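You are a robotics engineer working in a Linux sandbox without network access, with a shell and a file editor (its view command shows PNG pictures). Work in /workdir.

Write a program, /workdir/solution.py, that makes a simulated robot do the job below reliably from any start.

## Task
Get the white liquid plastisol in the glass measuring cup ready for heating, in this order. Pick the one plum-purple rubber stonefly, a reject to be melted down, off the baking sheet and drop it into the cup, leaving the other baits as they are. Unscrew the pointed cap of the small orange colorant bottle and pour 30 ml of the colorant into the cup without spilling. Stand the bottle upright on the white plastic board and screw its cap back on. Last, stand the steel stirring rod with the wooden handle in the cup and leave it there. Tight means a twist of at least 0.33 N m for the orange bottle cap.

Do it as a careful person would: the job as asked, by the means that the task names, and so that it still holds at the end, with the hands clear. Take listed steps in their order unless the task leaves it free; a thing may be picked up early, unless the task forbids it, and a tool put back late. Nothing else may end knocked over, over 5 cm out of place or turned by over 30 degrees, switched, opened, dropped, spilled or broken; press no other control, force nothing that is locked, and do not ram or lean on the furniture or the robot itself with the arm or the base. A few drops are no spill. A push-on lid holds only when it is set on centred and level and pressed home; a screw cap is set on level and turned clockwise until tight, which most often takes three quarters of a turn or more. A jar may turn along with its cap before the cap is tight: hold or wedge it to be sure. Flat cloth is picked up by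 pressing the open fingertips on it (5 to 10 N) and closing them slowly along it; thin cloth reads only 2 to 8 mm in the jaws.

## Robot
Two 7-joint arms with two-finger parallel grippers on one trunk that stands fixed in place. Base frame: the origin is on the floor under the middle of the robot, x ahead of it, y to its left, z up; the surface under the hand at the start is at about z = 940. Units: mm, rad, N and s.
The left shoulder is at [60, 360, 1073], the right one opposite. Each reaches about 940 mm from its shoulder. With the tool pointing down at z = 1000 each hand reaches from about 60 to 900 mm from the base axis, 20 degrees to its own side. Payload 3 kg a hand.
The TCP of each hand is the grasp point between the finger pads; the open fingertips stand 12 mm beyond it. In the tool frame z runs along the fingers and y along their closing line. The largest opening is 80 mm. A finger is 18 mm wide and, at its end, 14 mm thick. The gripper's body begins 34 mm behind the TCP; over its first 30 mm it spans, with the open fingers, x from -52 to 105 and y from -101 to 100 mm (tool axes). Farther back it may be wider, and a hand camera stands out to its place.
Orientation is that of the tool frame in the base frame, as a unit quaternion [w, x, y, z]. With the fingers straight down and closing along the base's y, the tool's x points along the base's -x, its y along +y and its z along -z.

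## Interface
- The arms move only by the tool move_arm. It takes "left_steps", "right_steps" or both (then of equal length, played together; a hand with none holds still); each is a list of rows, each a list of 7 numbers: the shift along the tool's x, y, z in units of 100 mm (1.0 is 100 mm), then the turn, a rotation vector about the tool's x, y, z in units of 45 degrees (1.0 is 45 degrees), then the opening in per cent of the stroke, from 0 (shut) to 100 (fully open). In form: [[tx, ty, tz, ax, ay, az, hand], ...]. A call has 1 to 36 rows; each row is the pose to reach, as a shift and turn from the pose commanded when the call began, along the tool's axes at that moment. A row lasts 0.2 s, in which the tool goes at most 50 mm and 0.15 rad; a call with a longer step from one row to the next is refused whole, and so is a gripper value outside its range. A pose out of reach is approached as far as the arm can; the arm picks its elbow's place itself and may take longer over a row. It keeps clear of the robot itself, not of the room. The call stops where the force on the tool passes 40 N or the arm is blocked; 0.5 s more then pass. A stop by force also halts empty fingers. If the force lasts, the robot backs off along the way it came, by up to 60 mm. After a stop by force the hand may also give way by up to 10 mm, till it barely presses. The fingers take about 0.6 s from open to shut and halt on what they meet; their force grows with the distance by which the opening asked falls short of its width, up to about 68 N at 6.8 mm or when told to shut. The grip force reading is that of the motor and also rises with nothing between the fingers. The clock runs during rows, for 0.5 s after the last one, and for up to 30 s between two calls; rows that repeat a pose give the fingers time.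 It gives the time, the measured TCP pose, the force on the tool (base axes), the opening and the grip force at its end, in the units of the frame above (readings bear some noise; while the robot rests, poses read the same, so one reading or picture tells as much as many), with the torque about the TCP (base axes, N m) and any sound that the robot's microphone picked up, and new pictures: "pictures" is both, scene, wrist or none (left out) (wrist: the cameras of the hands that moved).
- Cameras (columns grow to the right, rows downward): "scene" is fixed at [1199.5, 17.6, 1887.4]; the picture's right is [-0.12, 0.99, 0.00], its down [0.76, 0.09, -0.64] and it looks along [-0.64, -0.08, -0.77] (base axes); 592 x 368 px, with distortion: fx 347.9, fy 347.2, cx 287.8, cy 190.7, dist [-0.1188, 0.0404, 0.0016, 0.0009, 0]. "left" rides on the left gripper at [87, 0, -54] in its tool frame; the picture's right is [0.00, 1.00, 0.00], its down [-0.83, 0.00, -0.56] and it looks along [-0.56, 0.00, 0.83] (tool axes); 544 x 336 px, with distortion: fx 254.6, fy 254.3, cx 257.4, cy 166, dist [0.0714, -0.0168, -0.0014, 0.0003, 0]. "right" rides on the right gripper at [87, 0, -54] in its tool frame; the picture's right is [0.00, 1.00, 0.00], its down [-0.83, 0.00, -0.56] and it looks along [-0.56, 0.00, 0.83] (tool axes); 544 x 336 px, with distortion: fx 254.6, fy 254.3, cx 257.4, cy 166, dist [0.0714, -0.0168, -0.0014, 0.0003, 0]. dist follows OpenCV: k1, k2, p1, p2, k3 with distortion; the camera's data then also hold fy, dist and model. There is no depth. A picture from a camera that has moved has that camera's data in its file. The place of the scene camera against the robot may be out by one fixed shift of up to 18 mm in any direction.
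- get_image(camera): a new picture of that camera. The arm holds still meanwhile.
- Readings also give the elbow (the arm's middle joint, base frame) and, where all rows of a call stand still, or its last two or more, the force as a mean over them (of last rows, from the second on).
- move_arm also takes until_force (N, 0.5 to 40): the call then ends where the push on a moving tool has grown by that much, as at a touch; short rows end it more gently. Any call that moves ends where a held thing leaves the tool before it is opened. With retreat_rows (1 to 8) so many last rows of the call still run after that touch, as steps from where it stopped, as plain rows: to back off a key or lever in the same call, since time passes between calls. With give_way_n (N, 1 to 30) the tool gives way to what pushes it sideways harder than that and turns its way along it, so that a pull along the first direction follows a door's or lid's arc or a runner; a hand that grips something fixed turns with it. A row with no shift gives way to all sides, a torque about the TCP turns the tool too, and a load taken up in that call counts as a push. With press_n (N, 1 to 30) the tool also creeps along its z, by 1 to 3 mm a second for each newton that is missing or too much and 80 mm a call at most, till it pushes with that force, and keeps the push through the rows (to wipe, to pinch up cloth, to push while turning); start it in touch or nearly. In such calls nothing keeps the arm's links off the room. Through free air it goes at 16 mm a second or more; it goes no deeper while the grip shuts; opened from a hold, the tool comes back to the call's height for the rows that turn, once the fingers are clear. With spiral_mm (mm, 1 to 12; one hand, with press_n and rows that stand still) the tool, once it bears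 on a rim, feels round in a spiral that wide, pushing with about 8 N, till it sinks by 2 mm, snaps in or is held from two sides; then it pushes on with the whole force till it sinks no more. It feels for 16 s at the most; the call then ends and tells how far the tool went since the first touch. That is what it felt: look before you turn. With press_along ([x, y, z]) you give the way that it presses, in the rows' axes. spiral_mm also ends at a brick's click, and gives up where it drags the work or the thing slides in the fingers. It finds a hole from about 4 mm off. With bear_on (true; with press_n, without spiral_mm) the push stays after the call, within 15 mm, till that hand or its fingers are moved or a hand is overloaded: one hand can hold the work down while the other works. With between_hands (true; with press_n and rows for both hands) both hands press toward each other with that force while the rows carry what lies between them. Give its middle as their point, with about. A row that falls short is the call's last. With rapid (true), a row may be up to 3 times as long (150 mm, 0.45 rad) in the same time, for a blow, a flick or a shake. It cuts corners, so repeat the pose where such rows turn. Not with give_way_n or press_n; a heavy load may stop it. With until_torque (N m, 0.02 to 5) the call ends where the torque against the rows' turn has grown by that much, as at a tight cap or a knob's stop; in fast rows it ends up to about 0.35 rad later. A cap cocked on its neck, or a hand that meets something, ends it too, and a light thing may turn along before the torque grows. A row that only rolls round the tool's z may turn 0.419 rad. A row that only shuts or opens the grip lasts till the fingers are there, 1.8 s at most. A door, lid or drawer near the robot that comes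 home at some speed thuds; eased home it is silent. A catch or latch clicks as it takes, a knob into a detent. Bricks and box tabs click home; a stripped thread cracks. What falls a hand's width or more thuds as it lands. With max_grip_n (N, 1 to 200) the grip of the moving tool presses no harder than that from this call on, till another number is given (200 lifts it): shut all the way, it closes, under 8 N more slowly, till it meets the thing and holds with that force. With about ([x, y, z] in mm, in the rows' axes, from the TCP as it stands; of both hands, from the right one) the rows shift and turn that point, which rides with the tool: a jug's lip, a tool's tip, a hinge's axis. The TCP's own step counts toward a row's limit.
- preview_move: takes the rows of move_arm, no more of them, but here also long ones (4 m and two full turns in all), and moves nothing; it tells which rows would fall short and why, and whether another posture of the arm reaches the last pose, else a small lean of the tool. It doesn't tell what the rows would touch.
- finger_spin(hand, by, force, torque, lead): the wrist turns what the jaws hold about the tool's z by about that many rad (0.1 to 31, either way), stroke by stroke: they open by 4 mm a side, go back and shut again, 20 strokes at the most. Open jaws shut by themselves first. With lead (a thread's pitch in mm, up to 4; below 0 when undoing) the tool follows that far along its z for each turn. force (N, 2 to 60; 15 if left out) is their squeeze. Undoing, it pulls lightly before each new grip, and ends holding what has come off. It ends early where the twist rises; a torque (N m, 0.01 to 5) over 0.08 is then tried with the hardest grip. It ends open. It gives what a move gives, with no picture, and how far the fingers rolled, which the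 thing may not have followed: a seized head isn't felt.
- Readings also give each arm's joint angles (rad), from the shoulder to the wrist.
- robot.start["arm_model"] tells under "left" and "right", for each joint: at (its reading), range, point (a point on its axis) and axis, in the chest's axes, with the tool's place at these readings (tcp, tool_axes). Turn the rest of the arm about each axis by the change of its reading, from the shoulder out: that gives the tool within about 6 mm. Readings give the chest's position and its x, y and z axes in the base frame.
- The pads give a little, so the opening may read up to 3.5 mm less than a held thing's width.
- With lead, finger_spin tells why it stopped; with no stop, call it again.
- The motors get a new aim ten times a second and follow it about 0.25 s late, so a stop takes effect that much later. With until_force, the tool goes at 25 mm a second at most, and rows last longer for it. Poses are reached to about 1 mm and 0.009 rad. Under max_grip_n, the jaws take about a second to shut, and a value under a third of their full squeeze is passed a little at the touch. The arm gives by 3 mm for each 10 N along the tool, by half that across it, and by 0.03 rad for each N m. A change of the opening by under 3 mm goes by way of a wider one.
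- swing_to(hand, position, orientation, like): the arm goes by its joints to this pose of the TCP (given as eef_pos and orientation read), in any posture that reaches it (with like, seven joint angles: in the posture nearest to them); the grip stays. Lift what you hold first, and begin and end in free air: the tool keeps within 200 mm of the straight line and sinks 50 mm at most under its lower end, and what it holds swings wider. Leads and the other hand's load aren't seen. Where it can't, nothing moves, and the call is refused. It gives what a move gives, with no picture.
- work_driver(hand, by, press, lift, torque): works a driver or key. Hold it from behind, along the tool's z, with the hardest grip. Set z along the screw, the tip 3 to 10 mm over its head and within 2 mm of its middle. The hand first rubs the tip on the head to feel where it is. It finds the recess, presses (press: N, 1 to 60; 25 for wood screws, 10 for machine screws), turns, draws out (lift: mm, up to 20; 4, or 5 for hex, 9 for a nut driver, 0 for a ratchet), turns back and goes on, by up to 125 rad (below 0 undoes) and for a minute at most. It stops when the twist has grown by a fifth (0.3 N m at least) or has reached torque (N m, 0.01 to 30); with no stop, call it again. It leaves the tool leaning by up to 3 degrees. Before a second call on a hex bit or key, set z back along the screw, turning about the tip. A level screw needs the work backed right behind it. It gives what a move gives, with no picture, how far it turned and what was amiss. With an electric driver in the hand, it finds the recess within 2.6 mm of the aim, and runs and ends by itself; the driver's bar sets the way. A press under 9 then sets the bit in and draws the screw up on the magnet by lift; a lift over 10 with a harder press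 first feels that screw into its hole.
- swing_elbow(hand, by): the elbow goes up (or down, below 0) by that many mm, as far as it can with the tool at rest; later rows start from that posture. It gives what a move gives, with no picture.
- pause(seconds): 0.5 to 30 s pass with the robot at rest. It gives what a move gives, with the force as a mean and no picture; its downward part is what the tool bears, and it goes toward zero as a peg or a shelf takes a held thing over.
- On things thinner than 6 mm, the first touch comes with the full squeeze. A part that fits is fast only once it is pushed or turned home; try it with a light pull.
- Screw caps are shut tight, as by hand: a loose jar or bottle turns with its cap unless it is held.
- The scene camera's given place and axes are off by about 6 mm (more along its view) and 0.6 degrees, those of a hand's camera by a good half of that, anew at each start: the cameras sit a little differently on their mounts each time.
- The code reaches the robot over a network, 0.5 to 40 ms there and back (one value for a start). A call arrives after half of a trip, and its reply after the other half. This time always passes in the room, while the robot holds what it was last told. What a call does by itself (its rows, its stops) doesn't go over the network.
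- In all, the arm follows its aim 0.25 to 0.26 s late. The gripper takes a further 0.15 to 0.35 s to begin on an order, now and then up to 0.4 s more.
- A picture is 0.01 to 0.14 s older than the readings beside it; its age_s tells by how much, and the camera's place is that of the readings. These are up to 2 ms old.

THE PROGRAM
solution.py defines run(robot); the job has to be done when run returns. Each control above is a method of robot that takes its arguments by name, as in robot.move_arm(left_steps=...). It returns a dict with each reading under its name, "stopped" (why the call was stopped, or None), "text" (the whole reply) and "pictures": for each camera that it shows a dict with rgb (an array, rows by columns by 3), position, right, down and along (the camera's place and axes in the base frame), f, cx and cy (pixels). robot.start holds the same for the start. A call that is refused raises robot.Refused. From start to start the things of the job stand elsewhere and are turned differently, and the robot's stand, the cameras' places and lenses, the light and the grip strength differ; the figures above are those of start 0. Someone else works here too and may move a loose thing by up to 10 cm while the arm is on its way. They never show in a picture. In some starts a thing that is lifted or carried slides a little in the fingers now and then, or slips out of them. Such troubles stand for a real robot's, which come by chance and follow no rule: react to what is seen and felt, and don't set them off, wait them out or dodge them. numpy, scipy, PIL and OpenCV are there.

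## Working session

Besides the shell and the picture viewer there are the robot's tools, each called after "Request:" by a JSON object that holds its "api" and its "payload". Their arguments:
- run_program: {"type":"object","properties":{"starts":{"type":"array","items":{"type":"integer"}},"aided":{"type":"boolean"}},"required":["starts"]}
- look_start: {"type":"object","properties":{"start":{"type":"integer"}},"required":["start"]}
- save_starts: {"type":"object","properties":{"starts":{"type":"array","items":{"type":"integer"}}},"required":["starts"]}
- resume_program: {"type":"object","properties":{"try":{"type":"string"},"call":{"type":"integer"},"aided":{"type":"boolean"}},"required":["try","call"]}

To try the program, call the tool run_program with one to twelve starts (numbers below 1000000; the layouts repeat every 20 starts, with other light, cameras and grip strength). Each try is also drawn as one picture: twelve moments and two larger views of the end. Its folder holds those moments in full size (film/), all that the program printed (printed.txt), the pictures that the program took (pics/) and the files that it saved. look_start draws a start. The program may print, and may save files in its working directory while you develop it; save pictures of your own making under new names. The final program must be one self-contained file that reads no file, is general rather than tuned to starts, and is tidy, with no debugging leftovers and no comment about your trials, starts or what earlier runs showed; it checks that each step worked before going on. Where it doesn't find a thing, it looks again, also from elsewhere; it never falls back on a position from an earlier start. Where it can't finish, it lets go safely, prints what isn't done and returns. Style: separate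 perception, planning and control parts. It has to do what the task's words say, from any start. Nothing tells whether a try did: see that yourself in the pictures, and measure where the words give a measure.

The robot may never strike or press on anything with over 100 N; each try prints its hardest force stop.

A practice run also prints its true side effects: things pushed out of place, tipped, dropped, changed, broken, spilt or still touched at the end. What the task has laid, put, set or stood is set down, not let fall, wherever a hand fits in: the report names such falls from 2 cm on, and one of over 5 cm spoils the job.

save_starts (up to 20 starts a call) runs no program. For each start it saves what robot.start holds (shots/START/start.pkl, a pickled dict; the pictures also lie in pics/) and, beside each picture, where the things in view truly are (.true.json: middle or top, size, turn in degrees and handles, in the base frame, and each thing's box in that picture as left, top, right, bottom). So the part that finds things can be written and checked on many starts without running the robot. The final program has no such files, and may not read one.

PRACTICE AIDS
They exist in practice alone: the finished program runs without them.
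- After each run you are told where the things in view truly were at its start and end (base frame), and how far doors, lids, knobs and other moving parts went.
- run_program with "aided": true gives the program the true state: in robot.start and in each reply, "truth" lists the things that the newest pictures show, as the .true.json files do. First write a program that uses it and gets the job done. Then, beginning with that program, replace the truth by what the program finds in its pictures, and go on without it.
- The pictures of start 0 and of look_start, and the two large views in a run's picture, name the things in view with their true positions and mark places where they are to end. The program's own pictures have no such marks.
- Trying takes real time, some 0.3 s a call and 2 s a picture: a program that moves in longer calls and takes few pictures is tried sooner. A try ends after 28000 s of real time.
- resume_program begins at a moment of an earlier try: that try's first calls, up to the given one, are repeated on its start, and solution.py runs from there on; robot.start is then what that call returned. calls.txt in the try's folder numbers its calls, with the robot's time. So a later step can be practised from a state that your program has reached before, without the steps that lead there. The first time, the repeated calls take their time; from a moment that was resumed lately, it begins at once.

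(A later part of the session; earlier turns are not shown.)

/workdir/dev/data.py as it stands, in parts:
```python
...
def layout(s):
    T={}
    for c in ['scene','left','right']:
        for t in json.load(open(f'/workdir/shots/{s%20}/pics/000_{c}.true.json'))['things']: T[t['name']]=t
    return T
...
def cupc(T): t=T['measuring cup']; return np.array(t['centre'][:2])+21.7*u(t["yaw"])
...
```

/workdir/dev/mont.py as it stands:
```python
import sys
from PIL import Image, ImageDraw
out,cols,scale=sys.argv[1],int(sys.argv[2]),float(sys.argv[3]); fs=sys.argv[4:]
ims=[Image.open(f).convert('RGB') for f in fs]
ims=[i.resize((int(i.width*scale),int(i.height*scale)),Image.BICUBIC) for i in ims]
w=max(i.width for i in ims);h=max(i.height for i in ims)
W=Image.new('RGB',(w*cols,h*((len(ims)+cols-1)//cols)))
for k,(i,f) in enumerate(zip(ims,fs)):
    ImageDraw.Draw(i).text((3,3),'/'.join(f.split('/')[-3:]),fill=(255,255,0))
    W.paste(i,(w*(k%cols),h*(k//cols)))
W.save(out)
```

```bash
cd /workdir; cat src/p2_plan.py; cat dev/build.py; cat dev/data.py; cat dev/lib0.py
```

```text
# ========================================= Planning =========================================

TRAVEL_Z = TABLE_Z + 195.0      # a hand that points down clears all things from this height on
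BODY_GRIP, CAP_GRIP = 57.0, 131.0       # where the bottle is held, above its base


@dataclass
class Pose:
    """A pose of the TCP. At yaw 0 and tilt 0 the fingers point down and close along y; tilt raises the camera."""
    position: np.ndarray
    yaw: float
    tilt: float = 0.0

    @property
    def axes(self):
        return turned([0, 0, self.yaw]) @ np.diag([-1.0, 1.0, -1.0]) @ turned([0, self.tilt, 0])

    @classmethod
    def placing(cls, in_tool, point, yaw, tilt):
        """The pose that brings a point which rides with the tool to the given point."""
        return cls(point - cls(point, yaw, tilt).axes @ in_tool, yaw, tilt)

    def point(self, in_tool):
        return self.position + np.asarray(in_tool, float) @ self.axes.T

    def moved(self, shift):
        return Pose(self.position + shift, self.yaw, self.tilt)

    def at(self, z):
        return Pose(at_height(self.position, z), self.yaw, self.tilt)

    def towards(self, other, share):
        return Pose(self.position + share * (other.position - self.position),
                    self.yaw + share * (other.yaw - self.yaw), self.tilt + share * (other.tilt - self.tilt))


def camera_pose(place, yaw, tilt):
    return Pose.placing(CAMERA_IN_TOOL, np.asarray(place, float), yaw, tilt)


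class ArmModel:
    """Kinematics and rough shape of one arm."""

    def __init__(self, start, side):
        model, chest = start["arm_model"][side], np.array(start["chest position"], float)
        self.side, self.mirror = side, 1 if side == "left" else -1
        self.zero = np.array(model["at"], float)
        self.low, self.high = np.array(model["range"], float).T
        self.points, self.tcp = np.array(model["point"]) + chest, np.array(model["tcp"]) + chest
        self.directions = np.array(model["axis"]) / np.linalg.norm(model["axis"], axis=1, keepdims=True)
        self.tool_axes = np.array(model["tool_axes"], float).T

    def outward(self, point):
        """The bearing of a point from the shoulder."""
        return bearing(point - self.points[0])

    def unwound(self, yaw, point):
        """The same yaw, by whole turns nearest to the middle of the wrist's range."""
        middle = self.outward(point) + self.mirror * (self.low[6] + self.high[6]) / 2
        return middle + wrap(yaw - middle)

    def chain(self, joints):
        """TCP, tool axes, and a point and the direction of each joint's axis."""
        turn, shift, points, directions = np.eye(3), np.zeros(3), [], []
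        for point, direction, angle in zip(self.points, self.directions, joints - self.zero):
            points.append(turn @ point + shift)
            directions.append(turn @ direction)
            step = cv2.Rodrigues(directions[-1] * angle)[0]
            turn, shift = step @ turn, step @ (shift - points[-1]) + points[-1]
        return turn @ self.tcp + shift, turn @ self.tool_axes, np.array(points), np.array(directions)

    def solve(self, pose, joints=None, margin=0.08):
        """Joint angles for the pose, near the given ones or else with the elbow up; None if out of reach."""
        if joints is None:
            outward = self.outward(pose.position)
            joints = [-self.mirror * outward, 0.3, 0.0, 1.6, 0.0, 1.4, self.mirror * (pose.yaw - outward)]
        joints, axes = np.clip(joints, self.low + margin, self.high - margin), pose.axes
        for _ in range(40):
            tcp, tool_axes, points, directions = self.chain(joints)
            error = np.r_[(pose.position - tcp) / 300, cv2.Rodrigues(axes @ tool_axes.T)[0].ravel()]
            if np.abs(error).max() < 1e-3:
                return joints
            jacobian = np.vstack([np.cross(directions, tcp - points).T / 300, directions.T])
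            step = jacobian.T @ np.linalg.solve(jacobian @ jacobian.T + 1e-3 * np.eye(6), error)
            joints = np.clip(joints + step * min(1.0, 0.4 / np.abs(step).max()), self.low + margin, self.high - margin)
        return None

    def reaches(self, poses, joints=None):
        """Whether the arm can pass through the poses one after the other."""
        for pose in poses:
            joints = self.solve(pose, joints)
            if joints is None:
                return False
        return True

    def link_balls(self, joints):
        """Balls (x, y, z, radius) that cover wrist and forearm."""
        _, _, points, directions = self.chain(joints)
        wrist, side, back = points[4], -self.mirror * directions[5], self.mirror * directions[4]
        balls = [((wrist + points[6]) / 2, 50), (points[3], 75)]
        balls += [(wrist + out * side + length * back, radius) for out, length, radius in (
            (0, 0, 56), (80, 0, 56), (88, 55, 40), (80, 110, 36), (45, 165, 48), (0, 215, 58), (0, 270, 58), (0, 330, 60))]
        return np.array([[*centre, radius] for centre, radius in balls])


def hand_balls(pose, gap):
    """Balls (x, y, z, radius) that cover fingers, gripper body, camera and last link."""
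    balls = [(0, side * (gap / 2 + y), z, radius) for side in (-1, 1) for y, z, radius in ((7, 4, 9), (9, -8, 11), (14, -22, 13))]
    balls += [(x, y, z, 16) for x in (-13, 13) for y in np.linspace(-86, 86, 11) for z in (-50, -68, -86)]
    balls += [(-33, 0, -54, 22), (87, 0, -58, 24), (55, 0, -75, 14), (0, -62, -122, 28), (0, 70, -112, 24)]
    balls += [(0, 0, z, 44) for z in (-135, -170, -205, -245)]
    balls = np.array(balls, float)
    return np.c_[pose.point(balls[:, :3]), balls[:, 3]]


def post(point, radius, height):
    """An obstacle: an upright cylinder on the table."""
    return [point[0], point[1], radius, TABLE_Z + height]


def cup_posts(axis, handle):
    return [post(axis + distance * heading(handle), radius, CUP_HEIGHT)
            for distance, radius in ((0, 56), (-42, 24), (62, 10), (75, 10), (88, 10))]


def clearance(balls, posts):
    posts = np.array(posts, float).reshape(-1, 1, 4)
    beside = np.linalg.norm(balls[:, :2] - posts[..., :2], axis=2) - posts[..., 2]
    above = balls[:, 2] - posts[..., 3]
    gaps = np.hypot(np.maximum(beside, 0), np.maximum(above, 0)) + np.minimum(np.maximum(beside, above), 0)
    return float(np.min(gaps - balls[:, 3], initial=np.inf))


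def plan_fly_grip(model, fly, gap, posts):
    """The pose for gripping the fly across its body that stays clearest of the obstacles, or None."""
    options = []
    for flip, skew, tilt in product((0, np.pi), deg([0, -10, 10, -20, 20, -32, 32]), deg([0, 15, -15])):
        pose = Pose(at_height(fly.point, TABLE_Z + 17), model.unwound(fly.yaw + flip + skew, fly.point), tilt)
        room = clearance(hand_balls(pose, gap), posts)
        twist = abs(pose.yaw - model.outward(fly.point))
        options.append((min(room, 10) - 14 * abs(skew) - 20 * abs(tilt) - 0.5 * twist, room, pose))
    for _, room, pose in sorted(options, key=lambda option: -option[0]):
        if room > 0 and model.reaches([pose.at(TRAVEL_Z), pose]):
            return pose
    return None


@dataclass
class Stand:
    """Where on the board the bottle is stood: the left hand's level pose and its joint angles."""
    pose: Pose
    joints: np.ndarray

    @property
    def hand_side(self):
        """+1 or -1: the side to which the wrist is flipped, which it keeps while it holds the bottle."""
        return np.sign(self.joints[4])


def plan_stand(left, right, board, posts, hand_sides=(1, -1)):
    """A place on the board and a posture in which the left hand holds the bottle there, clear of the cup."""
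    toward = heading(board.yaw) * np.sign(heading(board.yaw) @ (left.points[0] - board.point))
    inward = np.cross(toward, UP) * np.sign(np.cross(toward, UP) @ (board.point - right.points[0]))
    best, most = None, -np.inf
    for hand_side, along, across, swing in product(hand_sides, (90, 60), (-50, -25, 0, 25, 50), deg([10, 20, 30, 40, 50, 60])):
        spot = board.point + along * toward + across * inward
        outward = left.outward(spot)
        pose = Pose(spot + BODY_GRIP * UP, outward + hand_side * (np.pi - swing), np.pi / 2)
        joints = left.solve(pose, [-outward, 0.9, 0.0, 1.1, 2.4 * hand_side, 0.6, 0.5 * hand_side], 0.15)
        if joints is None or joints[3] < 0.7:
            continue
        balls = np.vstack([hand_balls(pose, 80), left.link_balls(joints)])
        over_sheet = (balls[:, :3] - board.point) @ inward > BOARD_WIDTH / 2
        headroom = np.min(balls[:, 2] - balls[:, 3] - TABLE_Z - np.where(over_sheet, 28, 16))
        room = clearance(balls, posts)
        worth = min(room, 40) + 25 * min(joints[3], 1.1) + 6 * hand_side - 0.05 * abs(across)
        if room > 5 and headroom > 0 and worth > most:
            best, most = Stand(pose, joints), worth
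    return best


def pour_pose(cup, yaw, pitch, base, axis):
    """The pose that has the held bottle (base, axis in tool axes) tipped by pitch, its lip over the cup's middle."""
    tilt = np.pi / 2 - pitch + np.arctan2(-axis[2], axis[0])
    lip = base + MOUTH_HEIGHT * axis + MOUTH_RADIUS * np.cross(axis, [0, 1, 0])
    pose = Pose.placing(lip, cup, yaw, tilt)
    lowest = min(pose.point(base + height * axis)[2] for height in (0, 100)) - BOTTLE_RADIUS * np.sin(pitch)
    return pose.moved((TABLE_Z + CUP_HEIGHT + 20 - lowest) * UP)


@dataclass
class RodPlan:
    """Which hand takes the rod, how it grips it, and its yaw over the cup."""
    side: str
    grip: Pose
    yaw: float


def rod_pose(tip_in_tool, rod_in_tool, tip, yaw, lean):
    """The pose that has the held rod's tip at the given point, leaning away from the hand."""
    return Pose.placing(tip_in_tool, tip, yaw, np.pi / 2 - lean + np.arctan2(-rod_in_tool[2], rod_in_tool[0]))


def rod_path(cup, yaw, tip_in_tool, rod_in_tool):
    """Poses of the held rod: high over the cup, just over it, deep in it, and leaning near the rim."""
    near = heading(yaw)
    return [rod_pose(tip_in_tool, rod_in_tool, cup + offset * near + height * UP, yaw, deg(lean)) for offset, height, lean in (
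        (0, CUP_HEIGHT + 45, 25), (0, CUP_HEIGHT + 10, 15), (14, CUP_FLOOR + 30, 18), (24, CUP_FLOOR + 12, 31))]


def plan_rod(models, rod, gap, cup, handle, posts):
    """The clearest way to take the rod by its handle and bring it into the cup, or None."""
    options = []
    for model, back, tilt in product(models, (42, 32, 52, 60, 22), deg([8, 0, 15, 22])):
        point = at_height(rod.point - back * heading(rod.yaw), TABLE_Z + 15)
        grip = Pose(point, model.unwound(rod.yaw, point), -tilt)
        room = min(clearance(hand_balls(grip.moved(lift * UP), gap), posts) for lift in (0, 25, 50, 75))
        worth = min(room, 15) - 0.15 * abs(back - 42) - 10 * abs(tilt - deg(8)) + 3 * model.mirror
        options.append((worth, room, model, grip))
    for _, room, model, grip in sorted(options, key=lambda option: -option[0]):
        if room < 0 or not model.reaches([grip.at(TRAVEL_Z), grip]):
            continue
        tip = (rod.point + ROD_STEEL * heading(rod.yaw) - grip.position) @ grip.axes
        for swing in deg([95, 80, 110, 60, 45]):
            yaw = model.outward(cup) + model.mirror * swing
            path = rod_path(cup, yaw, tip, -heading(rod.yaw) @ grip.axes)
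            if abs(wrap(yaw - handle)) > deg(24) and model.reaches([Pose(path[0].position, yaw)] + path):
                return RodPlan(model.side, grip, yaw)
    return None


import glob,sys
src=''.join(open(f).read() for f in sorted(glob.glob('/workdir/src/p[0-9]_*.py')))
open('/workdir/dev/sol.py','w').write(src)
if len(sys.argv)>1:
    open('/workdir/solution.py','w').write(src+(open(sys.argv[1]).read() if sys.argv[1]!='clean' else ''))
import json,glob,os,numpy as np,cv2
def load(f):
    f=f[:-4] if f.endswith('.png') else f
    d=json.load(open(f+'.json')); d['rgb']=cv2.imread(f+'.png')[:,:,::-1].copy(); return d
def layout(s):
    T={}
    for c in ['scene','left','right']:
        for t in json.load(open(f'/workdir/shots/{s%20}/pics/000_{c}.true.json'))['things']: T[t['name']]=t
    return T
def u(a): a=np.radians(a); return np.array([np.cos(a),np.sin(a)])
def cupc(T): t=T['measuring cup']; return np.array(t['centre'][:2])+21.7*u(t["yaw"])
SURV=[21,23,25,28,31,33]
def surv(s):
    f=sorted(glob.glob(f'/workdir/runs/008_start{s}/pics/*.png')); L=[x for x in f if 'left' in x]; R=[x for x in f if 'right' in x]
    return dict(cl=L[1],cr=R[1],sheet=L[2],board=R[2],fly=L[3],b0=R[3],b1=R[4],cup=L[4],rod=L[5])
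def tile(ims,cols,out,scale=1):
    ims=[cv2.cvtColor(i,cv2.COLOR_GRAY2RGB) if i.ndim==2 else i for i in ims]
    ims=[cv2.resize(np.clip(i,0,255).astype(np.uint8),None,fx=scale,fy=scale,interpolation=cv2.INTER_AREA if scale<1 else cv2.INTER_CUBIC) for i in ims]
    h=max(i.shape[0] for i in ims);w=max(i.shape[1] for i in ims); W=np.zeros((h*((len(ims)+cols-1)//cols),w*cols,3),np.uint8)
    for k,i in enumerate(ims): W[h*(k//cols):h*(k//cols)+i.shape[0],w*(k%cols):w*(k%cols)+i.shape[1]]=i
    cv2.imwrite(out,W[:,:,::-1])
S2=[22,24,26,27,32,33]
def surv2(s):
    f=sorted(glob.glob(f'/workdir/runs/011_start{s}/pics/*.png')); return [x for x in f if 'left' in x],[x for x in f if 'right' in x]
def tool_of(p):
    import sol
    u_,_,v=np.linalg.svd(np.column_stack([p['right'],p['down'],p['along']])); u2,_,v2=np.linalg.svd(sol.CAMERA_AXES_IN_TOOL)
    R=u_@v@(u2@v2).T; return np.array(p['position'])-R@sol.CAMERA_IN_TOOL,R
class Dbg:
    def __init__(s): s.ims=[]
    def __call__(s,*a):
        if hasattr(a[0],'rgb'):
            v,rays,res,out=a; im=cv2.resize(np.clip(v.rgb,0,255).astype(np.uint8),None,fx=2,fy=2); px=v.project(v.origin+rays*100)
            for p in out: im[int(p[1]*2+1),int(p[0]*2+1)]=(255,255,0)
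            for p,r in zip(px,res): cv2.circle(im,(int(p[0]*2+1),int(p[1]*2+1)),1,(0,255,255) if abs(r)<1.2 else (255,0,255),-1)
            s.ims.append(im)
        else: print(' ',*a,end=' ')
import numpy as np, cv2
from scipy.spatial.transform import Rotation as Rot
np.set_printoptions(precision=3,suppress=True,linewidth=160)
def quat2R(q): return Rot.from_quat([q[1],q[2],q[3],q[0]]).as_matrix()
def R2quat(R):
    x,y,z,w=Rot.from_matrix(R).as_quat(); return [float(w),float(x),float(y),float(z)]
def rot(axis,a):
    axis=np.asarray(axis,float); return Rot.from_rotvec(axis/np.linalg.norm(axis)*a).as_matrix()
DOWN=np.diag([-1.,1,-1])
def down(yaw): return rot([0,0,1],yaw)@DOWN
def frame(z,x):
    z=np.asarray(z,float);z=z/np.linalg.norm(z);x=np.asarray(x,float);x=x-z*(x@z);x/=np.linalg.norm(x)
    return np.column_stack([x,np.cross(z,x),z])
def side(az,pitch=0):
    z=np.array([np.cos(az)*np.cos(pitch),np.sin(az)*np.cos(pitch),-np.sin(pitch)])
    h=np.array([np.cos(az),np.sin(az),0])
    return frame(z,np.array([0,0,1.])*np.cos(pitch)+h*np.sin(pitch))
def rodr(a,t):
    K=np.array([[0,-a[2],a[1]],[a[2],0,-a[0]],[-a[1],a[0],0]])
    return np.eye(3)+np.sin(t)*K+(1-np.cos(t))*K@K
class Kin:
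    def __init__(s,start,hand):
        m=start['arm_model'][hand]; c=np.array(start['chest position'])
        s.at=np.array(m['at']); s.lo,s.hi=np.array(m['range']).T
        s.pt=np.array(m['point'])+c; s.ax=np.array(m['axis']); s.ax/=np.linalg.norm(s.ax,axis=1)[:,None]
        s.tcp=np.array(m['tcp'])+c; s.R0=np.array(m['tool_axes']).T
    def fk(s,q):
        R=np.eye(3);t=np.zeros(3);P=[];A=[]
        for i in range(7):
            p=R@s.pt[i]+t; a=R@s.ax[i]; P.append(p);A.append(a)
            Q=rodr(a,q[i]-s.at[i]); R=Q@R; t=Q@(t-p)+p
        return R@s.tcp+t,R@s.R0,np.array(P),np.array(A)
    def ik(s,p,R,q0,it=80,m=0.05):
        q=np.array(q0,float)
        for k in range(it):
            pp,RR,P,A=s.fk(q)
            e=np.r_[(p-pp)/300,Rot.from_matrix(R@RR.T).as_rotvec()]
            if np.abs(e).max()<5e-4: return q
            J=np.vstack([np.cross(A,pp-P).T/300,A.T])
            free=np.ones(7)
            for _ in range(3):
                Jf=J*free
                dq=Jf.T@np.linalg.solve(Jf@Jf.T+1e-3*np.eye(6),e)
                bad=((q<=s.lo+m+1e-6)&(dq<0))|((q>=s.hi-m-1e-6)&(dq>0))
                if not bad.any(): break
                free[bad]=0
            dq*=min(1,0.4/ (np.abs(dq).max()+1e-9))
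            q=np.clip(q+dq,s.lo+m,s.hi-m)
        return None
class Bot:
    def __init__(s,robot):
        s.r=robot; s.last=robot.start; s.cmd={}; s.grip={}
        for h in ('left','right'):
            s.sync(h); s.grip[h]=100 if s.last[h+'_gripper_force']<3 and s.last[h+'_finger_gap']>78 else 0
    def pose(s,h): return np.array(s.last[h+'_eef_pos']),quat2R(s.last[h+'_orientation'])
    def q(s,h): return np.array(s.last[h+'_joint angles'])
    def sync(s,h): s.cmd[h]=s.pose(h)
    def rows(s,h,p,R,g,step=45,astep=0.14,hold=0):
        p0,R0=s.cmd[h]; d=R0.T@(np.asarray(p)-p0); w=Rot.from_matrix(R0.T@R).as_rotvec()
        n=int(max(1,np.ceil(np.linalg.norm(d)/step),np.ceil(np.linalg.norm(w)/astep)))
        return [[*map(float,d*min(k,n)/n/100),*map(float,w*min(k,n)/n/(np.pi/4)),g] for k in range(1,n+1+hold)]
    def move(s,h,p=None,R=None,g=None,step=45,astep=0.14,hold=0,**kw):
        p=s.cmd[h][0] if p is None else np.asarray(p,float); R=s.cmd[h][1] if R is None else R
        if g is not None: s.grip[h]=g
        while True:
            rows=s.rows(h,p,R,s.grip[h],step,astep,hold)
            part=rows[:36]
            k=dict(kw)
            if len(rows)>36: k.pop('pictures',None)
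            s.last=s.r.move_arm(**{h+'_steps':part},**k)
            p0,R0=s.cmd[h]; e=np.array(part[-1])
            s.cmd[h]=(p0+R0@e[:3]*100,R0@Rot.from_rotvec(e[3:6]*np.pi/4).as_matrix())
            pp,RR=s.pose(h)
            if s.last['stopped'] or np.linalg.norm(pp-s.cmd[h][0])>5:
                print('MOVE stopped/short',s.last['stopped'],pp,s.cmd[h][0],s.extra()); s.sync(h); break
            if len(rows)<=36: break
        return s.last
    def extra(s,r=None):
        r=r or s.last
        return [l for l in r['text'].split('\n') if not l.startswith(('left_','right_','chest','clock'))]
    def swing(s,h,p,R,like=None):
        kw={} if like is None else dict(like=[float(v) for v in like])
        s.last=s.r.swing_to(hand=h,position=[float(v) for v in p],orientation=R2quat(R),**kw); s.sync(h); return s.last
    def show(s,h):
        L=s.last; print('  t=%.1f'%L['clock'],h,L[h+'_eef_pos'],'F',L[h+'_contact_force'],'M',L[h+'_moment'],'gap',L[h+'_finger_gap'],L[h+'_gripper_force'],'q',L[h+'_joint angles'],s.extra())
import time as _t
class Timed:
    def __init__(s,r): s._r=r; s.start=r.start; s.Refused=r.Refused; s.log=[]; s.c=r.start['clock']
    def __getattr__(s,n):
        f=getattr(s._r,n)
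        def g(**k):
            t=_t.time(); r=f(**k); c=r.get('clock',s.c); s.log.append('%s %.1f/%.1f/%d'%(n[:5],_t.time()-t,c-s.c,len(r.get('pictures',{})))); s.c=c; return r
        return g
def T(r,n):
    for t in r.get('truth',[]):
        if t['name']==n: return t
def Ts(r,n):
    t=T(r,n); return t and (t.get('centre'),t['yaw'],t.get('tilt'))
```

View /workdir/start0/pics/000_scene.png

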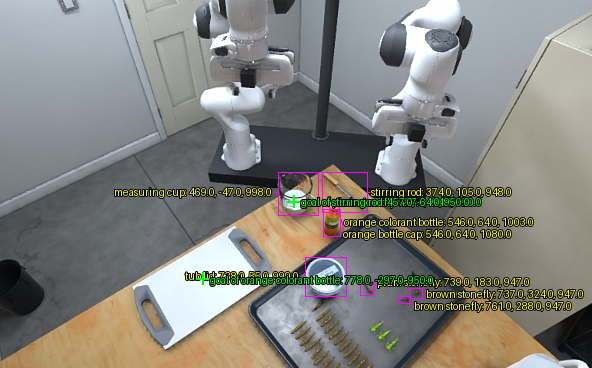

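```bash
cd /workdir; for f in dev/k2.py dev/t3.py; do echo "--- $f"; cat $f; done; echo; cat solution.py | tail -40; for r in 004_start0 006_start0 009_start0 010_start0; do echo "== $r"; ls runs/$r; done; python3 -c "
import sys; sys.path.insert(0,'dev')
from data import *
for k,v in layout(0).items(): print(v)"
```

```text
--- dev/k2.py
import sys; sys.path.insert(0,'/workdir/dev')
from lib0 import *
import pickle,json
def truth(s):
    T={}
    for c in ['scene','left','right']:
        for t in json.load(open(f'/workdir/shots/{s}/pics/000_{c}.true.json'))['things']: T[t['name']]=t
    return T
def u(a): a=np.radians(a); return np.array([np.cos(a),np.sin(a)])
HAND=np.array([[0,y,z,26] for y in np.linspace(-78,78,7) for z in (-56,-80)]+[[-33,0,-54,22],[87,0,-56,21],[55,0,-75,12],[0,-62,-122,28],[0,70,-112,24]]+[[0,0,z,45] for z in (-135,-165,-207,-245)],float)
def spheres(K,q,sg):
    p,R,P,A=K.fk(q); W=P[4]; s=A[5]*sg; f=A[4]*sg; E=P[3]
    S=[np.c_[p+HAND[:,:3]@R.T,HAND[:,3]]]
    L=[(W,56),((W+P[6])/2,50),(W+s*80,56),(W+s*88-f*55,40),(W+s*80-f*110,36),(W+s*45-f*165,48),(W-f*215,58),(W-f*270,58),(W-f*330,60),(E,75)]
    S.append(np.array([[*c,r] for c,r in L])); return np.vstack(S)
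def cyl(S,c,r,top):
    a=np.hypot(S[:,0]-c[0],S[:,1]-c[1])-r; b=S[:,2]-top
    return (np.hypot(np.maximum(a,0),np.maximum(b,0))+np.minimum(np.maximum(a,b),0)-S[:,3]).min()
if __name__=='__main__':
  for s in range(20):
    st=pickle.load(open(f'/workdir/shots/{s}/start.pkl','rb')); K=Kin(st,'left'); T=truth(s)
    cu=T['measuring cup']; d=u(cu['yaw']); c=np.array(cu['centre'][:2])+d*16; bd=np.array(T['white board']['top'][:2]); tub=np.array(T['plum stonefly']['centre'][:2])+[-1,-128]
    res=[]
    for al in (-95,-60):
      for ac in (-55,0,55):
        sp=bd+u(-45)*al+u(45)*ac
        for az in range(-110,30,10):
            R=side(np.radians(az),np.radians(3)); p=np.r_[sp,1006]
            sg=1 if az<-40 else -1
            q=K.ik(p,R,np.array([0.7,0.8,0.0,1.3,2.3*sg,0.7,0.5*sg]),it=40,m=0.1)
            if q is None or q[3]<0.62: continue
            S=spheres(K,q,-1)
            c1=min(cyl(S,c,57,1056),cyl(S,c+d*40,27,1056),cyl(S,c-d*80,20,1050),cyl(S,tub,57,1005))
            c2=min(cyl(S,c,100,1056),cyl(S,tub,57,1005))
            res.append((c1,c2,al,ac,az,(S[19:,2]-S[19:,3]).min(),q))
    for nm,f in (('pos',lambda r:r[4]<-40),('neg',lambda r:r[4]>=-40)):
        rr=sorted([r for r in res if f(r)],key=lambda r:-r[0])
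        r=rr[0]; print(s,nm,'best %.0f (nohandle %.0f) al %d ac %d az %d low %.0f'%r[:6],r[6].round(2),end=' | ' if nm=='pos' else '\n')
--- dev/t3.py
import sys; sys.path.insert(0,'dev')
from vis0 import *
def green(cam):
    I=cam.rgb.astype(float); g=(I[...,1]-I[...,0])/(I[...,1]+20); return np.clip(g-0.12,0,1)
def blobs(cam,box):
    g=green(cam); m=np.zeros_like(g); m[box[1]:box[3],box[0]:box[2]]=1; g*=m
    n,L,st,_=cv2.connectedComponentsWithStats((g>0.0).astype(np.uint8)); k=1+np.argmax(st[1:,4]); w=g*(L==k)
    v,u=np.indices(g.shape); return np.array([(w*u).sum(),(w*v).sum()])/w.sum(),w.sum()
camL=Cam(load('runs/007_start0/pics/051_left')); uv,_=blobs(camL,(200,0,330,90)); P=camL.onz(uv,978); print(P)
for n in ['045','047','050','053','061','064','067','075']:
    cam=Cam(load(f'runs/007_start0/pics/{n}_right')); uv,w=blobs(cam,(215,130,310,165)); d=cam.ray(uv)
    t=np.linalg.norm(P[:2]-cam.c[:2])/np.linalg.norm(d[:2]); print(n,uv,'%.1f'%w,'z=%.2f'%(cam.c[2]+t*d[2]))
camL=Cam(load('runs/005_start0/pics/060_left'))
for n in ['062','064','066']:
    cam=Cam(load(f'runs/005_start0/pics/{n}_right')); uv,w=blobs(cam,(245,160,300,200)); d=cam.ray(uv)
    t=np.linalg.norm(P[:2]+[-2,-4.5]-cam.c[:2])/np.linalg.norm(d[:2]); print(n,uv,'%.1f'%w,'z=%.2f'%(cam.c[2]+t*d[2]))

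import sys,time,pickle,json; sys.path.insert(0,'/workdir/dev')
from lib0 import *
def view(cam,yaw,tilt):
    R=down(np.radians(yaw))@rot([0,1,0],np.radians(tilt)); return np.array(cam,float)-R@[87,0,-54],R
def run(robot):
    b=Bot(robot); TT={t['name']:t for t in robot.start['truth']}
    def both(L,Rr,**kw):
        l=b.rows('left',*L,0); r=b.rows('right',*Rr,0); n=max(len(l),len(r))+1
        l+=l[-1:]*(n-len(l)); r+=r[-1:]*(n-len(r))
        b.last=robot.move_arm(left_steps=l,right_steps=r,**kw); b.cmd['left']=L; b.cmd['right']=Rr
        for h in b.cmd:
            if np.linalg.norm(b.pose(h)[0]-b.cmd[h][0])>4: print('short',h,b.extra()); b.sync(h)
        for t in b.last.get('truth',[]): TT[t['name']]=t
    both(view([400,170,1330],0,25),view([430,-175,1330],0,25),pictures='wrist')
    both(view([520,200,1300],75,25),view([500,-230,1300],90,25),pictures='wrist')
    both(view([600,230,1270],0,5),view([620,-250,1310],0,5),pictures='wrist')
    both(view([560,260,1290],-80,20),view([560,-180,1290],-70,20),pictures='wrist')
    bo=TT['orange colorant bottle']['centre']; cu=TT['measuring cup']; ro=TT['stirring rod']
    b.move('left',[500,330,1250],down(0),g=0)
    b.move('right',[bo[0],bo[1],1160.],down(np.radians(40)),g=60)
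    b.move('right',[bo[0],bo[1],1125.],hold=1,pictures='wrist')
    for t in b.last.get('truth',[]): TT[t['name']]=t
    b.move('right',[500,-380,1250],down(np.radians(0)))
    y=np.radians(cu['yaw']); c=np.array(cu['centre'][:2])+16*np.array([np.cos(y),np.sin(y)])
    b.move('left',*view([c[0],c[1],1260],-30,25),hold=1,pictures='wrist')
    json.dump(TT,open('truth.json','w'))
== 004_start0
calls.txt
film
film.png
pics
printed.txt
solution.py
== 006_start0
calls.txt
film
film.png
pics
printed.txt
solution.py
== 009_start0
calls.txt
film
film.png
pics
printed.txt
solution.py
== 010_start0
calls.txt
film
film.png
pics
printed.txt
solution.py
{'name': 'plum stonefly', 'centre': [739.0, 183.0, 947.0], 'size': [36.0, 8.0, 7.0], 'yaw': 37.0, 'tilt': 0, 'foot_top_z': [944.0, 951.0], 'box': [403, 168, 416, 184]}
{'name': 'measuring cup', 'centre': [469.0, -47.0, 998.0], 'size': [154.0, 111.0, 116.0], 'yaw': -126.0, 'tilt': 0, 'foot_top_z': [940.0, 1056.0], 'handles': [[509.0, 8.0, 1012.0]], 'box': [295, 15, 379, 102]}
{'name': 'orange colorant bottle', 'centre': [546.0, 64.0, 1003.0], 'size': [44.0, 44.0, 126.0], 'yaw': 126.0, 'tilt': 0, 'foot_top_z': [940.0, 1066.0], 'box': [367, 86, 417, 129]}
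{'name': 'white board', 'top': [778.0, -297.0, 950.0], 'size': [260.0, 190.0], 'yaw': -45.0}
{'name': 'stirring rod', 'centre': [374.0, 105.0, 948.0], 'size': [222.0, 18.0, 16.0], 'yaw': 45.0, 'tilt': 0, 'foot_top_z': [940.0, 956.0], 'box': [435, -11, 475, 46]}
{'name': 'orange bottle cap', 'centre': [546.0, 64.0, 1080.0], 'size': [24.0, 24.0, 43.0], 'yaw': 126.0, 'tilt': 0, 'foot_top_z': [1058.0, 1101.0], 'box': [400, 115, 424, 136]}
{'name': 'black stonefly', 'centre': [695.0, 357.0, 947.0], 'size': [22.0, 7.0, 6.0], 'yaw': 5.0, 'tilt': 0, 'foot_top_z': [944.0, 950.0], 'box': [493, 154, 504, 167]}
{'name': 'tub lid', 'centre': [738.0, 55.0, 999.0], 'size': [114.0, 114.0, 12.0], 'yaw': -45.0, 'tilt': 0, 'foot_top_z': [993.0, 1005.0], 'box': [335, 169, 390, 212]}
{'name': 'brown stonefly', 'centre': [761.0, 288.0, 947.0], 'size': [27.0, 8.0, 7.0], 'yaw': 105.0, 'tilt': 0, 'foot_top_z': [944.0, 951.0], 'box': [443, 181, 460, 187]}
```

```bash
cd /workdir; cat runs/009_start0/calls.txt | cut -c1-220; cat runs/009_start0/printed.txt | cut -c1-300
```

```text
1 1.2 s move_arm
2 3.3 s move_arm
3 4.2 s move_arm
4 5.9 s move_arm
5 7.0 s move_arm
6 9.2 s move_arm
7 13.2 s swing_to
8 14.3 s move_arm
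9 14.3 s preview_move
10 14.4 s preview_move
11 14.4 s preview_move
12 14.4 s preview_move
13 16.0 s move_arm
14 17.8 s move_arm
15 17.9 s preview_move
16 17.9 s preview_move
17 17.9 s preview_move
18 18.0 s preview_move
19 18.0 s preview_move
20 18.0 s preview_move
21 52.6 s finger_spin
22 52.7 s get_image
23 52.2 s get_image
24 53.4 s move_arm
25 55.0 s move_arm
26 56.5 s move_arm
27 57.3 s move_arm
28 60.0 s move_arm
29 61.8 s move_arm
30 63.3 s move_arm
31 65.0 s move_arm
32 95.5 s pause
33 126.0 s pause
34 156.6 s pause
35 187.1 s pause
36 189.4 s move_arm
37 191.1 s move_arm
38 192.9 s move_arm
39 194.4 s move_arm
40 196.0 s move_arm
41 197.5 s move_arm
42 199.1 s move_arm
43 200.6 s move_arm
44 201.9 s move_arm
45 232.5 s pause
46 263.0 s pause
47 293.5 s pause
48 324.0 s pause
49 326.3 s move_arm
50 328.1 s move_arm
51 329.6 s move_arm
52 331.4 s move_arm
53 333.9 s move_arm
54 336.6 s move_arm
55 337.9 s move_arm
56 339.4 s move_arm
57 340.8 s move_arm
58 342.3 s move_arm
59 344.8 s move_arm
60 346.2 s move_arm
61 347.9 s move_arm
62 348.0 s get_image
63 349.7 s move_arm
64 349.7 s get_image
65 378.6 s finger_spin
66 378.6 s get_image
67 378.6 s get_image
  t=342.3 left [756.7, -219.7, 1007.9] F [0.5, -0.3, -0.3] M [0.03, 0.01, -0.01] gap 42.5 68.1 q [0.681, 1.016, 0.009, 0.979, 2.642, 0.475, 0.447] ["left joints allow a turn about the tool's z of: [4.363, -2.443]"]
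   bottle ([757.0, -220.0, 1014.0], -165.0, 0) cap ([640.0, -401.0, 1260.0], 171.0, 1)
   bottle ([757.0, -220.0, 1014.0], -165.0, 0) cap ([757.0, -221.0, 1139.0], 178.0, 1)
   bottle ([757.0, -220.0, 1014.0], -165.0, 0) cap ([756.0, -221.0, 1139.0], 109.0, 1)
   bottle ([757.0, -220.0, 1014.0], -165.0, 0) cap ([757.0, -219.0, 1111.0], 108.0, 1)
  t=347.9 right [756.9, -219.7, 1101.6] F [0.3, -0.8, 0.3] M [0.01, -0.03, 0.01] gap 22.6 66.2 q [0.126, 0.531, 0.103, 1.243, -0.052, 1.372, -0.787] ["right joints allow a turn about the tool's z of: [2.967, -2.967]"]
MOVE stopped/short stopped in row 5 (right hand): the force on the tool changed by as much as was asked; the commanded pose now lies on the row's line, as far along as the tool got [ 757.2 -219.7 1084.8] [ 756.7 -219.7 1080. ] ["right joints allow a turn about the tool's z of: [2.967, -2.967]", "sto
  t=349.7 right [757.2, -219.7, 1084.8] F [0.2, 0.2, 0.7] M [0.09, -0.06, -0.01] gap 22.6 65.9 q [0.124, 0.529, 0.103, 1.288, -0.051, 1.326, -0.789] ["right joints allow a turn about the tool's z of: [2.967, -2.967]", "stopped in row 5 (right hand): the force on the tool changed by as much as was as
   bottle ([757.0, -220.0, 1014.0], -165.0, 0) cap ([757.0, -220.0, 1094.0], 108.0, 0)
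  t=378.6 right [756.9, -220.2, 1081.8] F [0.1, 0.5, -0.8] M [-0.03, 0.01, 0.0] gap 36.7 0.1 q [0.305, 0.531, -0.147, 1.297, 0.077, 1.319, 1.136] ['fingers rolled: 5.061', 'strokes: 4', 'stopped: the twist at the wrist rose to the torque asked for']
  t=378.6 left [756.4, -219.8, 1007.8] F [0.2, 0.1, 0.2] M [0.01, 0.03, -0.04] gap 42.5 68.3 q [0.679, 1.016, 0.01, 0.979, 2.642, 0.475, 0.445] ['fingers rolled: 5.061', 'strokes: 4', 'stopped: the twist at the wrist rose to the torque asked for']
   bottle ([757.0, -220.0, 1014.0], -165.0, 0) cap ([757.0, -220.0, 1091.0], -157.0, 0)
['move_ 8.4/1.4/0', 'move_ 9.3/1.5/1', 'move_ 10.2/2.5/1', 'move_ 6.8/1.4/1', 'move_ 6.6/1.7/1', 'get_i 1.5/0.0/1', 'move_ 6.8/1.8/1', 'get_i 1.5/0.0/1', 'finge 84.3/28.9/0', 'get_i 2.2/0.0/1', 'get_i 1.2/0.0/1']
```

```bash
cd /workdir; for r in 004_start0 005_start0 009_start0 010_start0; do echo "=== $r"; cat runs/$r/solution.py | grep -v "^import\|^from" | cut -c1-260; done
```

```text
=== 004_start0
def T(r,n):
    for t in r.get('truth',[]):
        if t['name']==n: return t
def run(robot):
    b=Bot(robot)
    bot=np.array(T(robot.start,'orange colorant bottle')['centre'])
    b.move('left',[400,330,1300])
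    b.move('right',[bot[0],bot[1],1140],down(np.radians(60)),g=60)
    b.move('right',[bot[0],bot[1],1071]); b.show('right')
    b.move('right',g=0,pictures='wrist'); b.show('right')
    b.move('right',[bot[0],bot[1],1200]); b.show('right')
    b.move('right',[712,-231,1200],down(np.radians(120)),pictures='wrist'); b.show('right')
    print(T(b.last,'orange colorant bottle'),T(b.last,'orange bottle cap'))
    K=Kin(robot.start,'left')
    R=side(np.radians(-60)); p=np.array([712,-231,1200-131+57.])
    p0=p-R[:,2]*130+[0,0,30]
    q=K.ik(p0,R,np.array([0.65,0.6,0.078,1.4,2.4,0.7,0.474]));print(q)
    b.swing('left',p0,R,like=q); b.show('left')
    b.move('left',p-R[:,2]*70,pictures='wrist'); b.show('left')
    for dz in (20,10,0,-10):
        print(dz,robot.preview_move(left_steps=b.rows('left',p+[0,0,dz],R,100,step=10))['text'])
    b.move('left',p,step=15,pictures='both'); b.show('left'); b.show('right')
    b.move('left',g=0,pictures='wrist'); b.show('left'); b.show('right')
    for a in (-90,-60,-30,30,60,90):
        print(a,robot.preview_move(right_steps=b.rows('right',b.cmd['right'][0],down(np.radians(120+a)),0))['text'])
    b.last=robot.finger_spin(hand='right',by=-12,force=40,torque=1.0,lead=-3); b.show('right'); b.show('left')
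    r=robot.get_image(camera='left'); print(T(r,'orange colorant bottle'),T(r,'orange bottle cap'))
    robot.get_image(camera='right')
=== 005_start0
def T(r,n):
    for t in r.get('truth',[]):
        if t['name']==n: return t
def run(robot):
    print(list(robot.start.keys()))
    robot.start=robot.pause(seconds=0.5)
    b=Bot(robot)
    p,R=b.cmd['right']
    b.move('right',p+[0,0,40],step=15)
    robot.get_image(camera='left')
    b.move('right',[640,-380,1250],down(np.radians(0)),pictures='none'); b.show('right')
    cup=np.array([469,-47,1056.])-np.array([np.cos(np.radians(-126)),np.sin(np.radians(-126)),0])*-16
    print(cup)
    az=np.radians(-125); h=np.array([np.cos(az),np.sin(az),0])
    def pose(th,lift):
        R=side(az,np.radians(th)); lip=cup-h*15+[0,0,lift]
        return lip-R@np.array([69,0,9.]),R
    b.move('left',b.cmd['left'][0]+[0,0,40])
    b.move('left',*pose(0,170)); b.show('left')
    b.move('left',*pose(40,80),pictures='wrist'); b.show('left')
    print(b.last['truth'])
    b.move('right',cup+[-20,-230,130],side(np.radians(80),np.radians(75))@rot([0,0,1],np.pi),pictures='wrist'); b.show('right')
    for th in range(50,92,4):
        b.move('left',*pose(th,60-(th-50)*0.6),astep=0.02,hold=8,pictures='wrist'); print(th,b.last['clock'],b.last.get('left_mean force'),b.last['left_joint angles'],b.extra()[:-1])
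        robot.get_image(camera='right')
    b.move('left',*pose(40,80)); b.show('left')
    r=robot.get_image(camera='right'); print(r['truth'])
=== 009_start0
def run(robot):
    robot=Timed(robot)
    b=Bot(robot)
    def tr(r=None):
        r=r or b.last; print('   bottle',Ts(r,'orange colorant bottle'),'cap',Ts(r,'orange bottle cap'))
    b.move('left',g=68,hold=2); b.move('left',g=0,hold=2,pictures='wrist'); b.show('left'); tr()
    p=b.pose('left')[0]
    b.move('right',[p[0],p[1],1130],down(np.radians(128)),pictures='wrist'); tr()
    b.move('right',[p[0],p[1],1130],down(np.radians(128-70)),astep=.4,pictures='wrist'); tr()
    b.move('right',[p[0],p[1],1102],hold=1,pictures='wrist'); tr(robot.get_image(camera='left')); b.show('right')
    b.move('right',[p[0],p[1],1080],until_force=4,step=5,pictures='wrist'); b.show('right'); tr(robot.get_image(camera='left'))
    b.last=robot.finger_spin(hand='right',by=14,force=25,torque=0.5,lead=3); b.show('right'); b.show('left')
    tr(robot.get_image(camera='left'));robot.get_image(camera='right')
    print(robot.log)
=== 010_start0
def u(a): return np.array([np.cos(a),np.sin(a),0])
def run(robot):
    robot=Timed(robot)
    b=Bot(robot); TT={t['name']:t for t in robot.start['truth']}
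    def tr(n,r=None):
        t=T(r or b.last,n); print('   ',n,t and {k:v for k,v in t.items() if k not in('name','box')})
    f=np.array(TT['plum stonefly']['centre']); cu=TT['measuring cup']; c=np.array(cu['centre'])+16*u(np.radians(cu['yaw']))
    b.move('right',[450,-380,1300])
    b.move('left',[f[0],f[1],1100],down(np.radians(48)),g=35)
    b.move('left',[f[0],f[1],1000],pictures='wrist')
    b.move('left',[f[0],f[1],965])
    b.move('left',[f[0],f[1],950],until_force=3,step=4); b.show('left')
    b.move('left',b.pose('left')[0]+[0,0,1.5],pictures='wrist')
    b.move('left',g=0,max_grip_n=15,pictures='wrist'); b.show('left'); tr('plum stonefly')
    b.move('left',[f[0],f[1],1110],step=30,pictures='wrist'); b.show('left'); tr('plum stonefly')
    b.move('left',[c[0],c[1],1110],pictures='wrist'); b.show('left'); tr('plum stonefly')
    b.move('left',[c[0],c[1],1029],step=20,until_force=5,pictures='wrist'); b.show('left')
    b.move('left',g=35,hold=3,max_grip_n=200,pictures='wrist'); tr('plum stonefly')
    b.move('left',[c[0],c[1],1120],pictures='wrist'); tr('plum stonefly')
    R=down(np.radians(48))@rot([0,1,0],np.radians(30)); b.move('left',np.array([c[0],c[1],1200])-R@[87,0,-54],R,pictures='wrist'); tr('plum stonefly')
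    ro=TT['stirring rod']; y=np.radians(ro['yaw']); g=np.array(ro['centre'])-u(y)*82
    tilt=np.radians(15); R=down(y)@rot([0,1,0],-tilt); print(R[:,2],u(y))
    b.move('left',[g[0],g[1],1150],R,g=45)
    b.move('left',[g[0],g[1],1030],pictures='wrist')
    b.move('left',[g[0],g[1],966])
    b.move('left',[g[0],g[1],945],until_force=3,step=4); b.show('left')
    b.move('left',b.pose('left')[0]+[0,0,1.5])
    b.move('left',g=0,pictures='wrist'); b.show('left'); tr('stirring rod')
    p,R=b.pose('left'); tip=R.T@(np.array(ro['centre'])+u(y)*111-p); print('tip',tip)
    b.move('left',[g[0],g[1],1150],step=25,pictures='both'); b.show('left'); tr('stirring rod')
    az=np.radians(-125); lean=np.radians(33)
    R=side(az,lean+tilt)
    tp=np.array([c[0],c[1],1080])-u(az)*0
    b.move('left',[g[0],g[1],1240])
    R0=side(az,np.radians(15)+tilt)
    b.move('left',tp-R0@tip,R0,pictures='both'); b.show('left'); tr('stirring rod')
    tp=np.array([c[0],c[1],965])-u(az)*12
    b.move('left',tp-R0@tip,R0,step=20,pictures='both'); b.show('left')
    tp=np.array([c[0],c[1],955])-u(az)*27
    b.move('left',tp-R@tip,R,step=10,astep=.05,until_force=2,pictures='both'); b.show('left')
    b.move('left',b.cmd['left'][0]-[0,0,15],step=3,until_force=2,pictures='both'); b.show('left'); tr('stirring rod')
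    b.move('left',g=45,hold=4,pictures='both'); tr('stirring rod')
    b.move('left',b.cmd['left'][0]-R[:,2]*70,step=20,pictures='both'); tr('stirring rod')
    b.last=robot.pause(seconds=2)
    tr('stirring rod',robot.get_image(camera='left'))
```

```bash
cd /workdir; python3 - <<'E'
import sys; sys.path.insert(0,'dev')
from data import *
for s in range(20):
    T=layout(s); c=cupc(T)
    print(s,'cup',c.round(),'spout',T['measuring cup']['yaw'],'bottle',T['orange colorant bottle']['centre'][:2],'rod',T['stirring rod']['centre'][:2],T['stirring rod']['yaw'],'fly',T['plum stonefly']['centre'][:2],'board',T['white board']['top'][:2])
E
python3 dev/mont.py /tmp/m.png 4 0.8 $(for s in 3 4 6 8 10 11 12 19; do echo shots/$s/pics/000_left.png; done)
```

```text
0 cup [456. -65.] spout -126.0 bottle [546.0, 64.0] rod [374.0, 105.0] 45.0 fly [739.0, 183.0] board [778.0, -297.0]
1 cup [442. -16.] spout 36.0 bottle [469.0, -141.0] rod [374.0, 94.0] -146.0 fly [704.0, 218.0] board [742.0, -262.0]
2 cup [355.   7.] spout 136.0 bottle [504.0, -104.0] rod [317.0, 143.0] -115.0 fly [704.0, 218.0] board [743.0, -261.0]
3 cup [532.  18.] spout 131.0 bottle [440.0, -65.0] rod [408.0, 119.0] -88.0 fly [739.0, 183.0] board [778.0, -297.0]
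4 cup [467.  99.] spout 44.0 bottle [424.0, -59.0] rod [414.0, 209.0] 48.0 fly [739.0, 183.0] board [778.0, -297.0]
5 cup [453.  69.] spout 1.0 bottle [566.0, 5.0] rod [339.0, 141.0] 45.0 fly [704.0, 218.0] board [742.0, -262.0]
6 cup [386.  24.] spout -154.0 bottle [557.0, -116.0] rod [314.0, 140.0] 48.0 fly [704.0, 218.0] board [743.0, -261.0]
7 cup [475. 118.] spout 109.0 bottle [590.0, -69.0] rod [374.0, 176.0] 45.0 fly [739.0, 253.0] board [778.0, -226.0]
8 cup [401. -30.] spout 144.0 bottle [522.0, 28.0] rod [327.0, 93.0] -109.0 fly [704.0, 218.0] board [742.0, -262.0]
9 cup [430.  78.] spout -63.0 bottle [537.0, -25.0] rod [339.0, 211.0] 45.0 fly [704.0, 289.0] board [742.0, -191.0]
10 cup [426.  19.] spout 34.0 bottle [553.0, -162.0] rod [374.0, 105.0] 45.0 fly [739.0, 183.0] board [778.0, -297.0]
11 cup [399.  97.] spout -142.0 bottle [380.0, -40.0] rod [388.0, 251.0] 39.0 fly [704.0, 218.0] board [742.0, -262.0]
12 cup [512. 103.] spout -41.0 bottle [378.0, 76.0] rod [307.0, 186.0] 63.0 fly [704.0, 289.0] board [742.0, -191.0]
13 cup [386.  36.] spout -126.0 bottle [523.0, 19.0] rod [499.0, 148.0] 132.0 fly [739.0, 253.0] board [778.0, -226.0]
14 cup [423. 162.] spout 125.0 bottle [506.0, -76.0] rod [339.0, 211.0] 45.0 fly [704.0, 289.0] board [742.0, -191.0]
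15 cup [477.  63.] spout -121.0 bottle [555.0, -50.0] rod [346.0, 140.0] -123.0 fly [739.0, 254.0] board [778.0, -226.0]
16 cup [421.  22.] spout -121.0 bottle [548.0, -40.0] rod [339.0, 141.0] 45.0 fly [704.0, 218.0] board [742.0, -262.0]
17 cup [420. -34.] spout -78.0 bottle [589.0, 26.0] rod [338.0, 141.0] 45.0 fly [704.0, 218.0] board [743.0, -261.0]
18 cup [499.  -3.] spout -38.0 bottle [563.0, -105.0] rod [374.0, 105.0] 45.0 fly [739.0, 183.0] board [778.0, -297.0]
19 cup [421.  26.] spout 82.0 bottle [558.0, -97.0] rod [440.0, 170.0] 128.0 fly [704.0, 218.0] board [742.0, -262.0]
```

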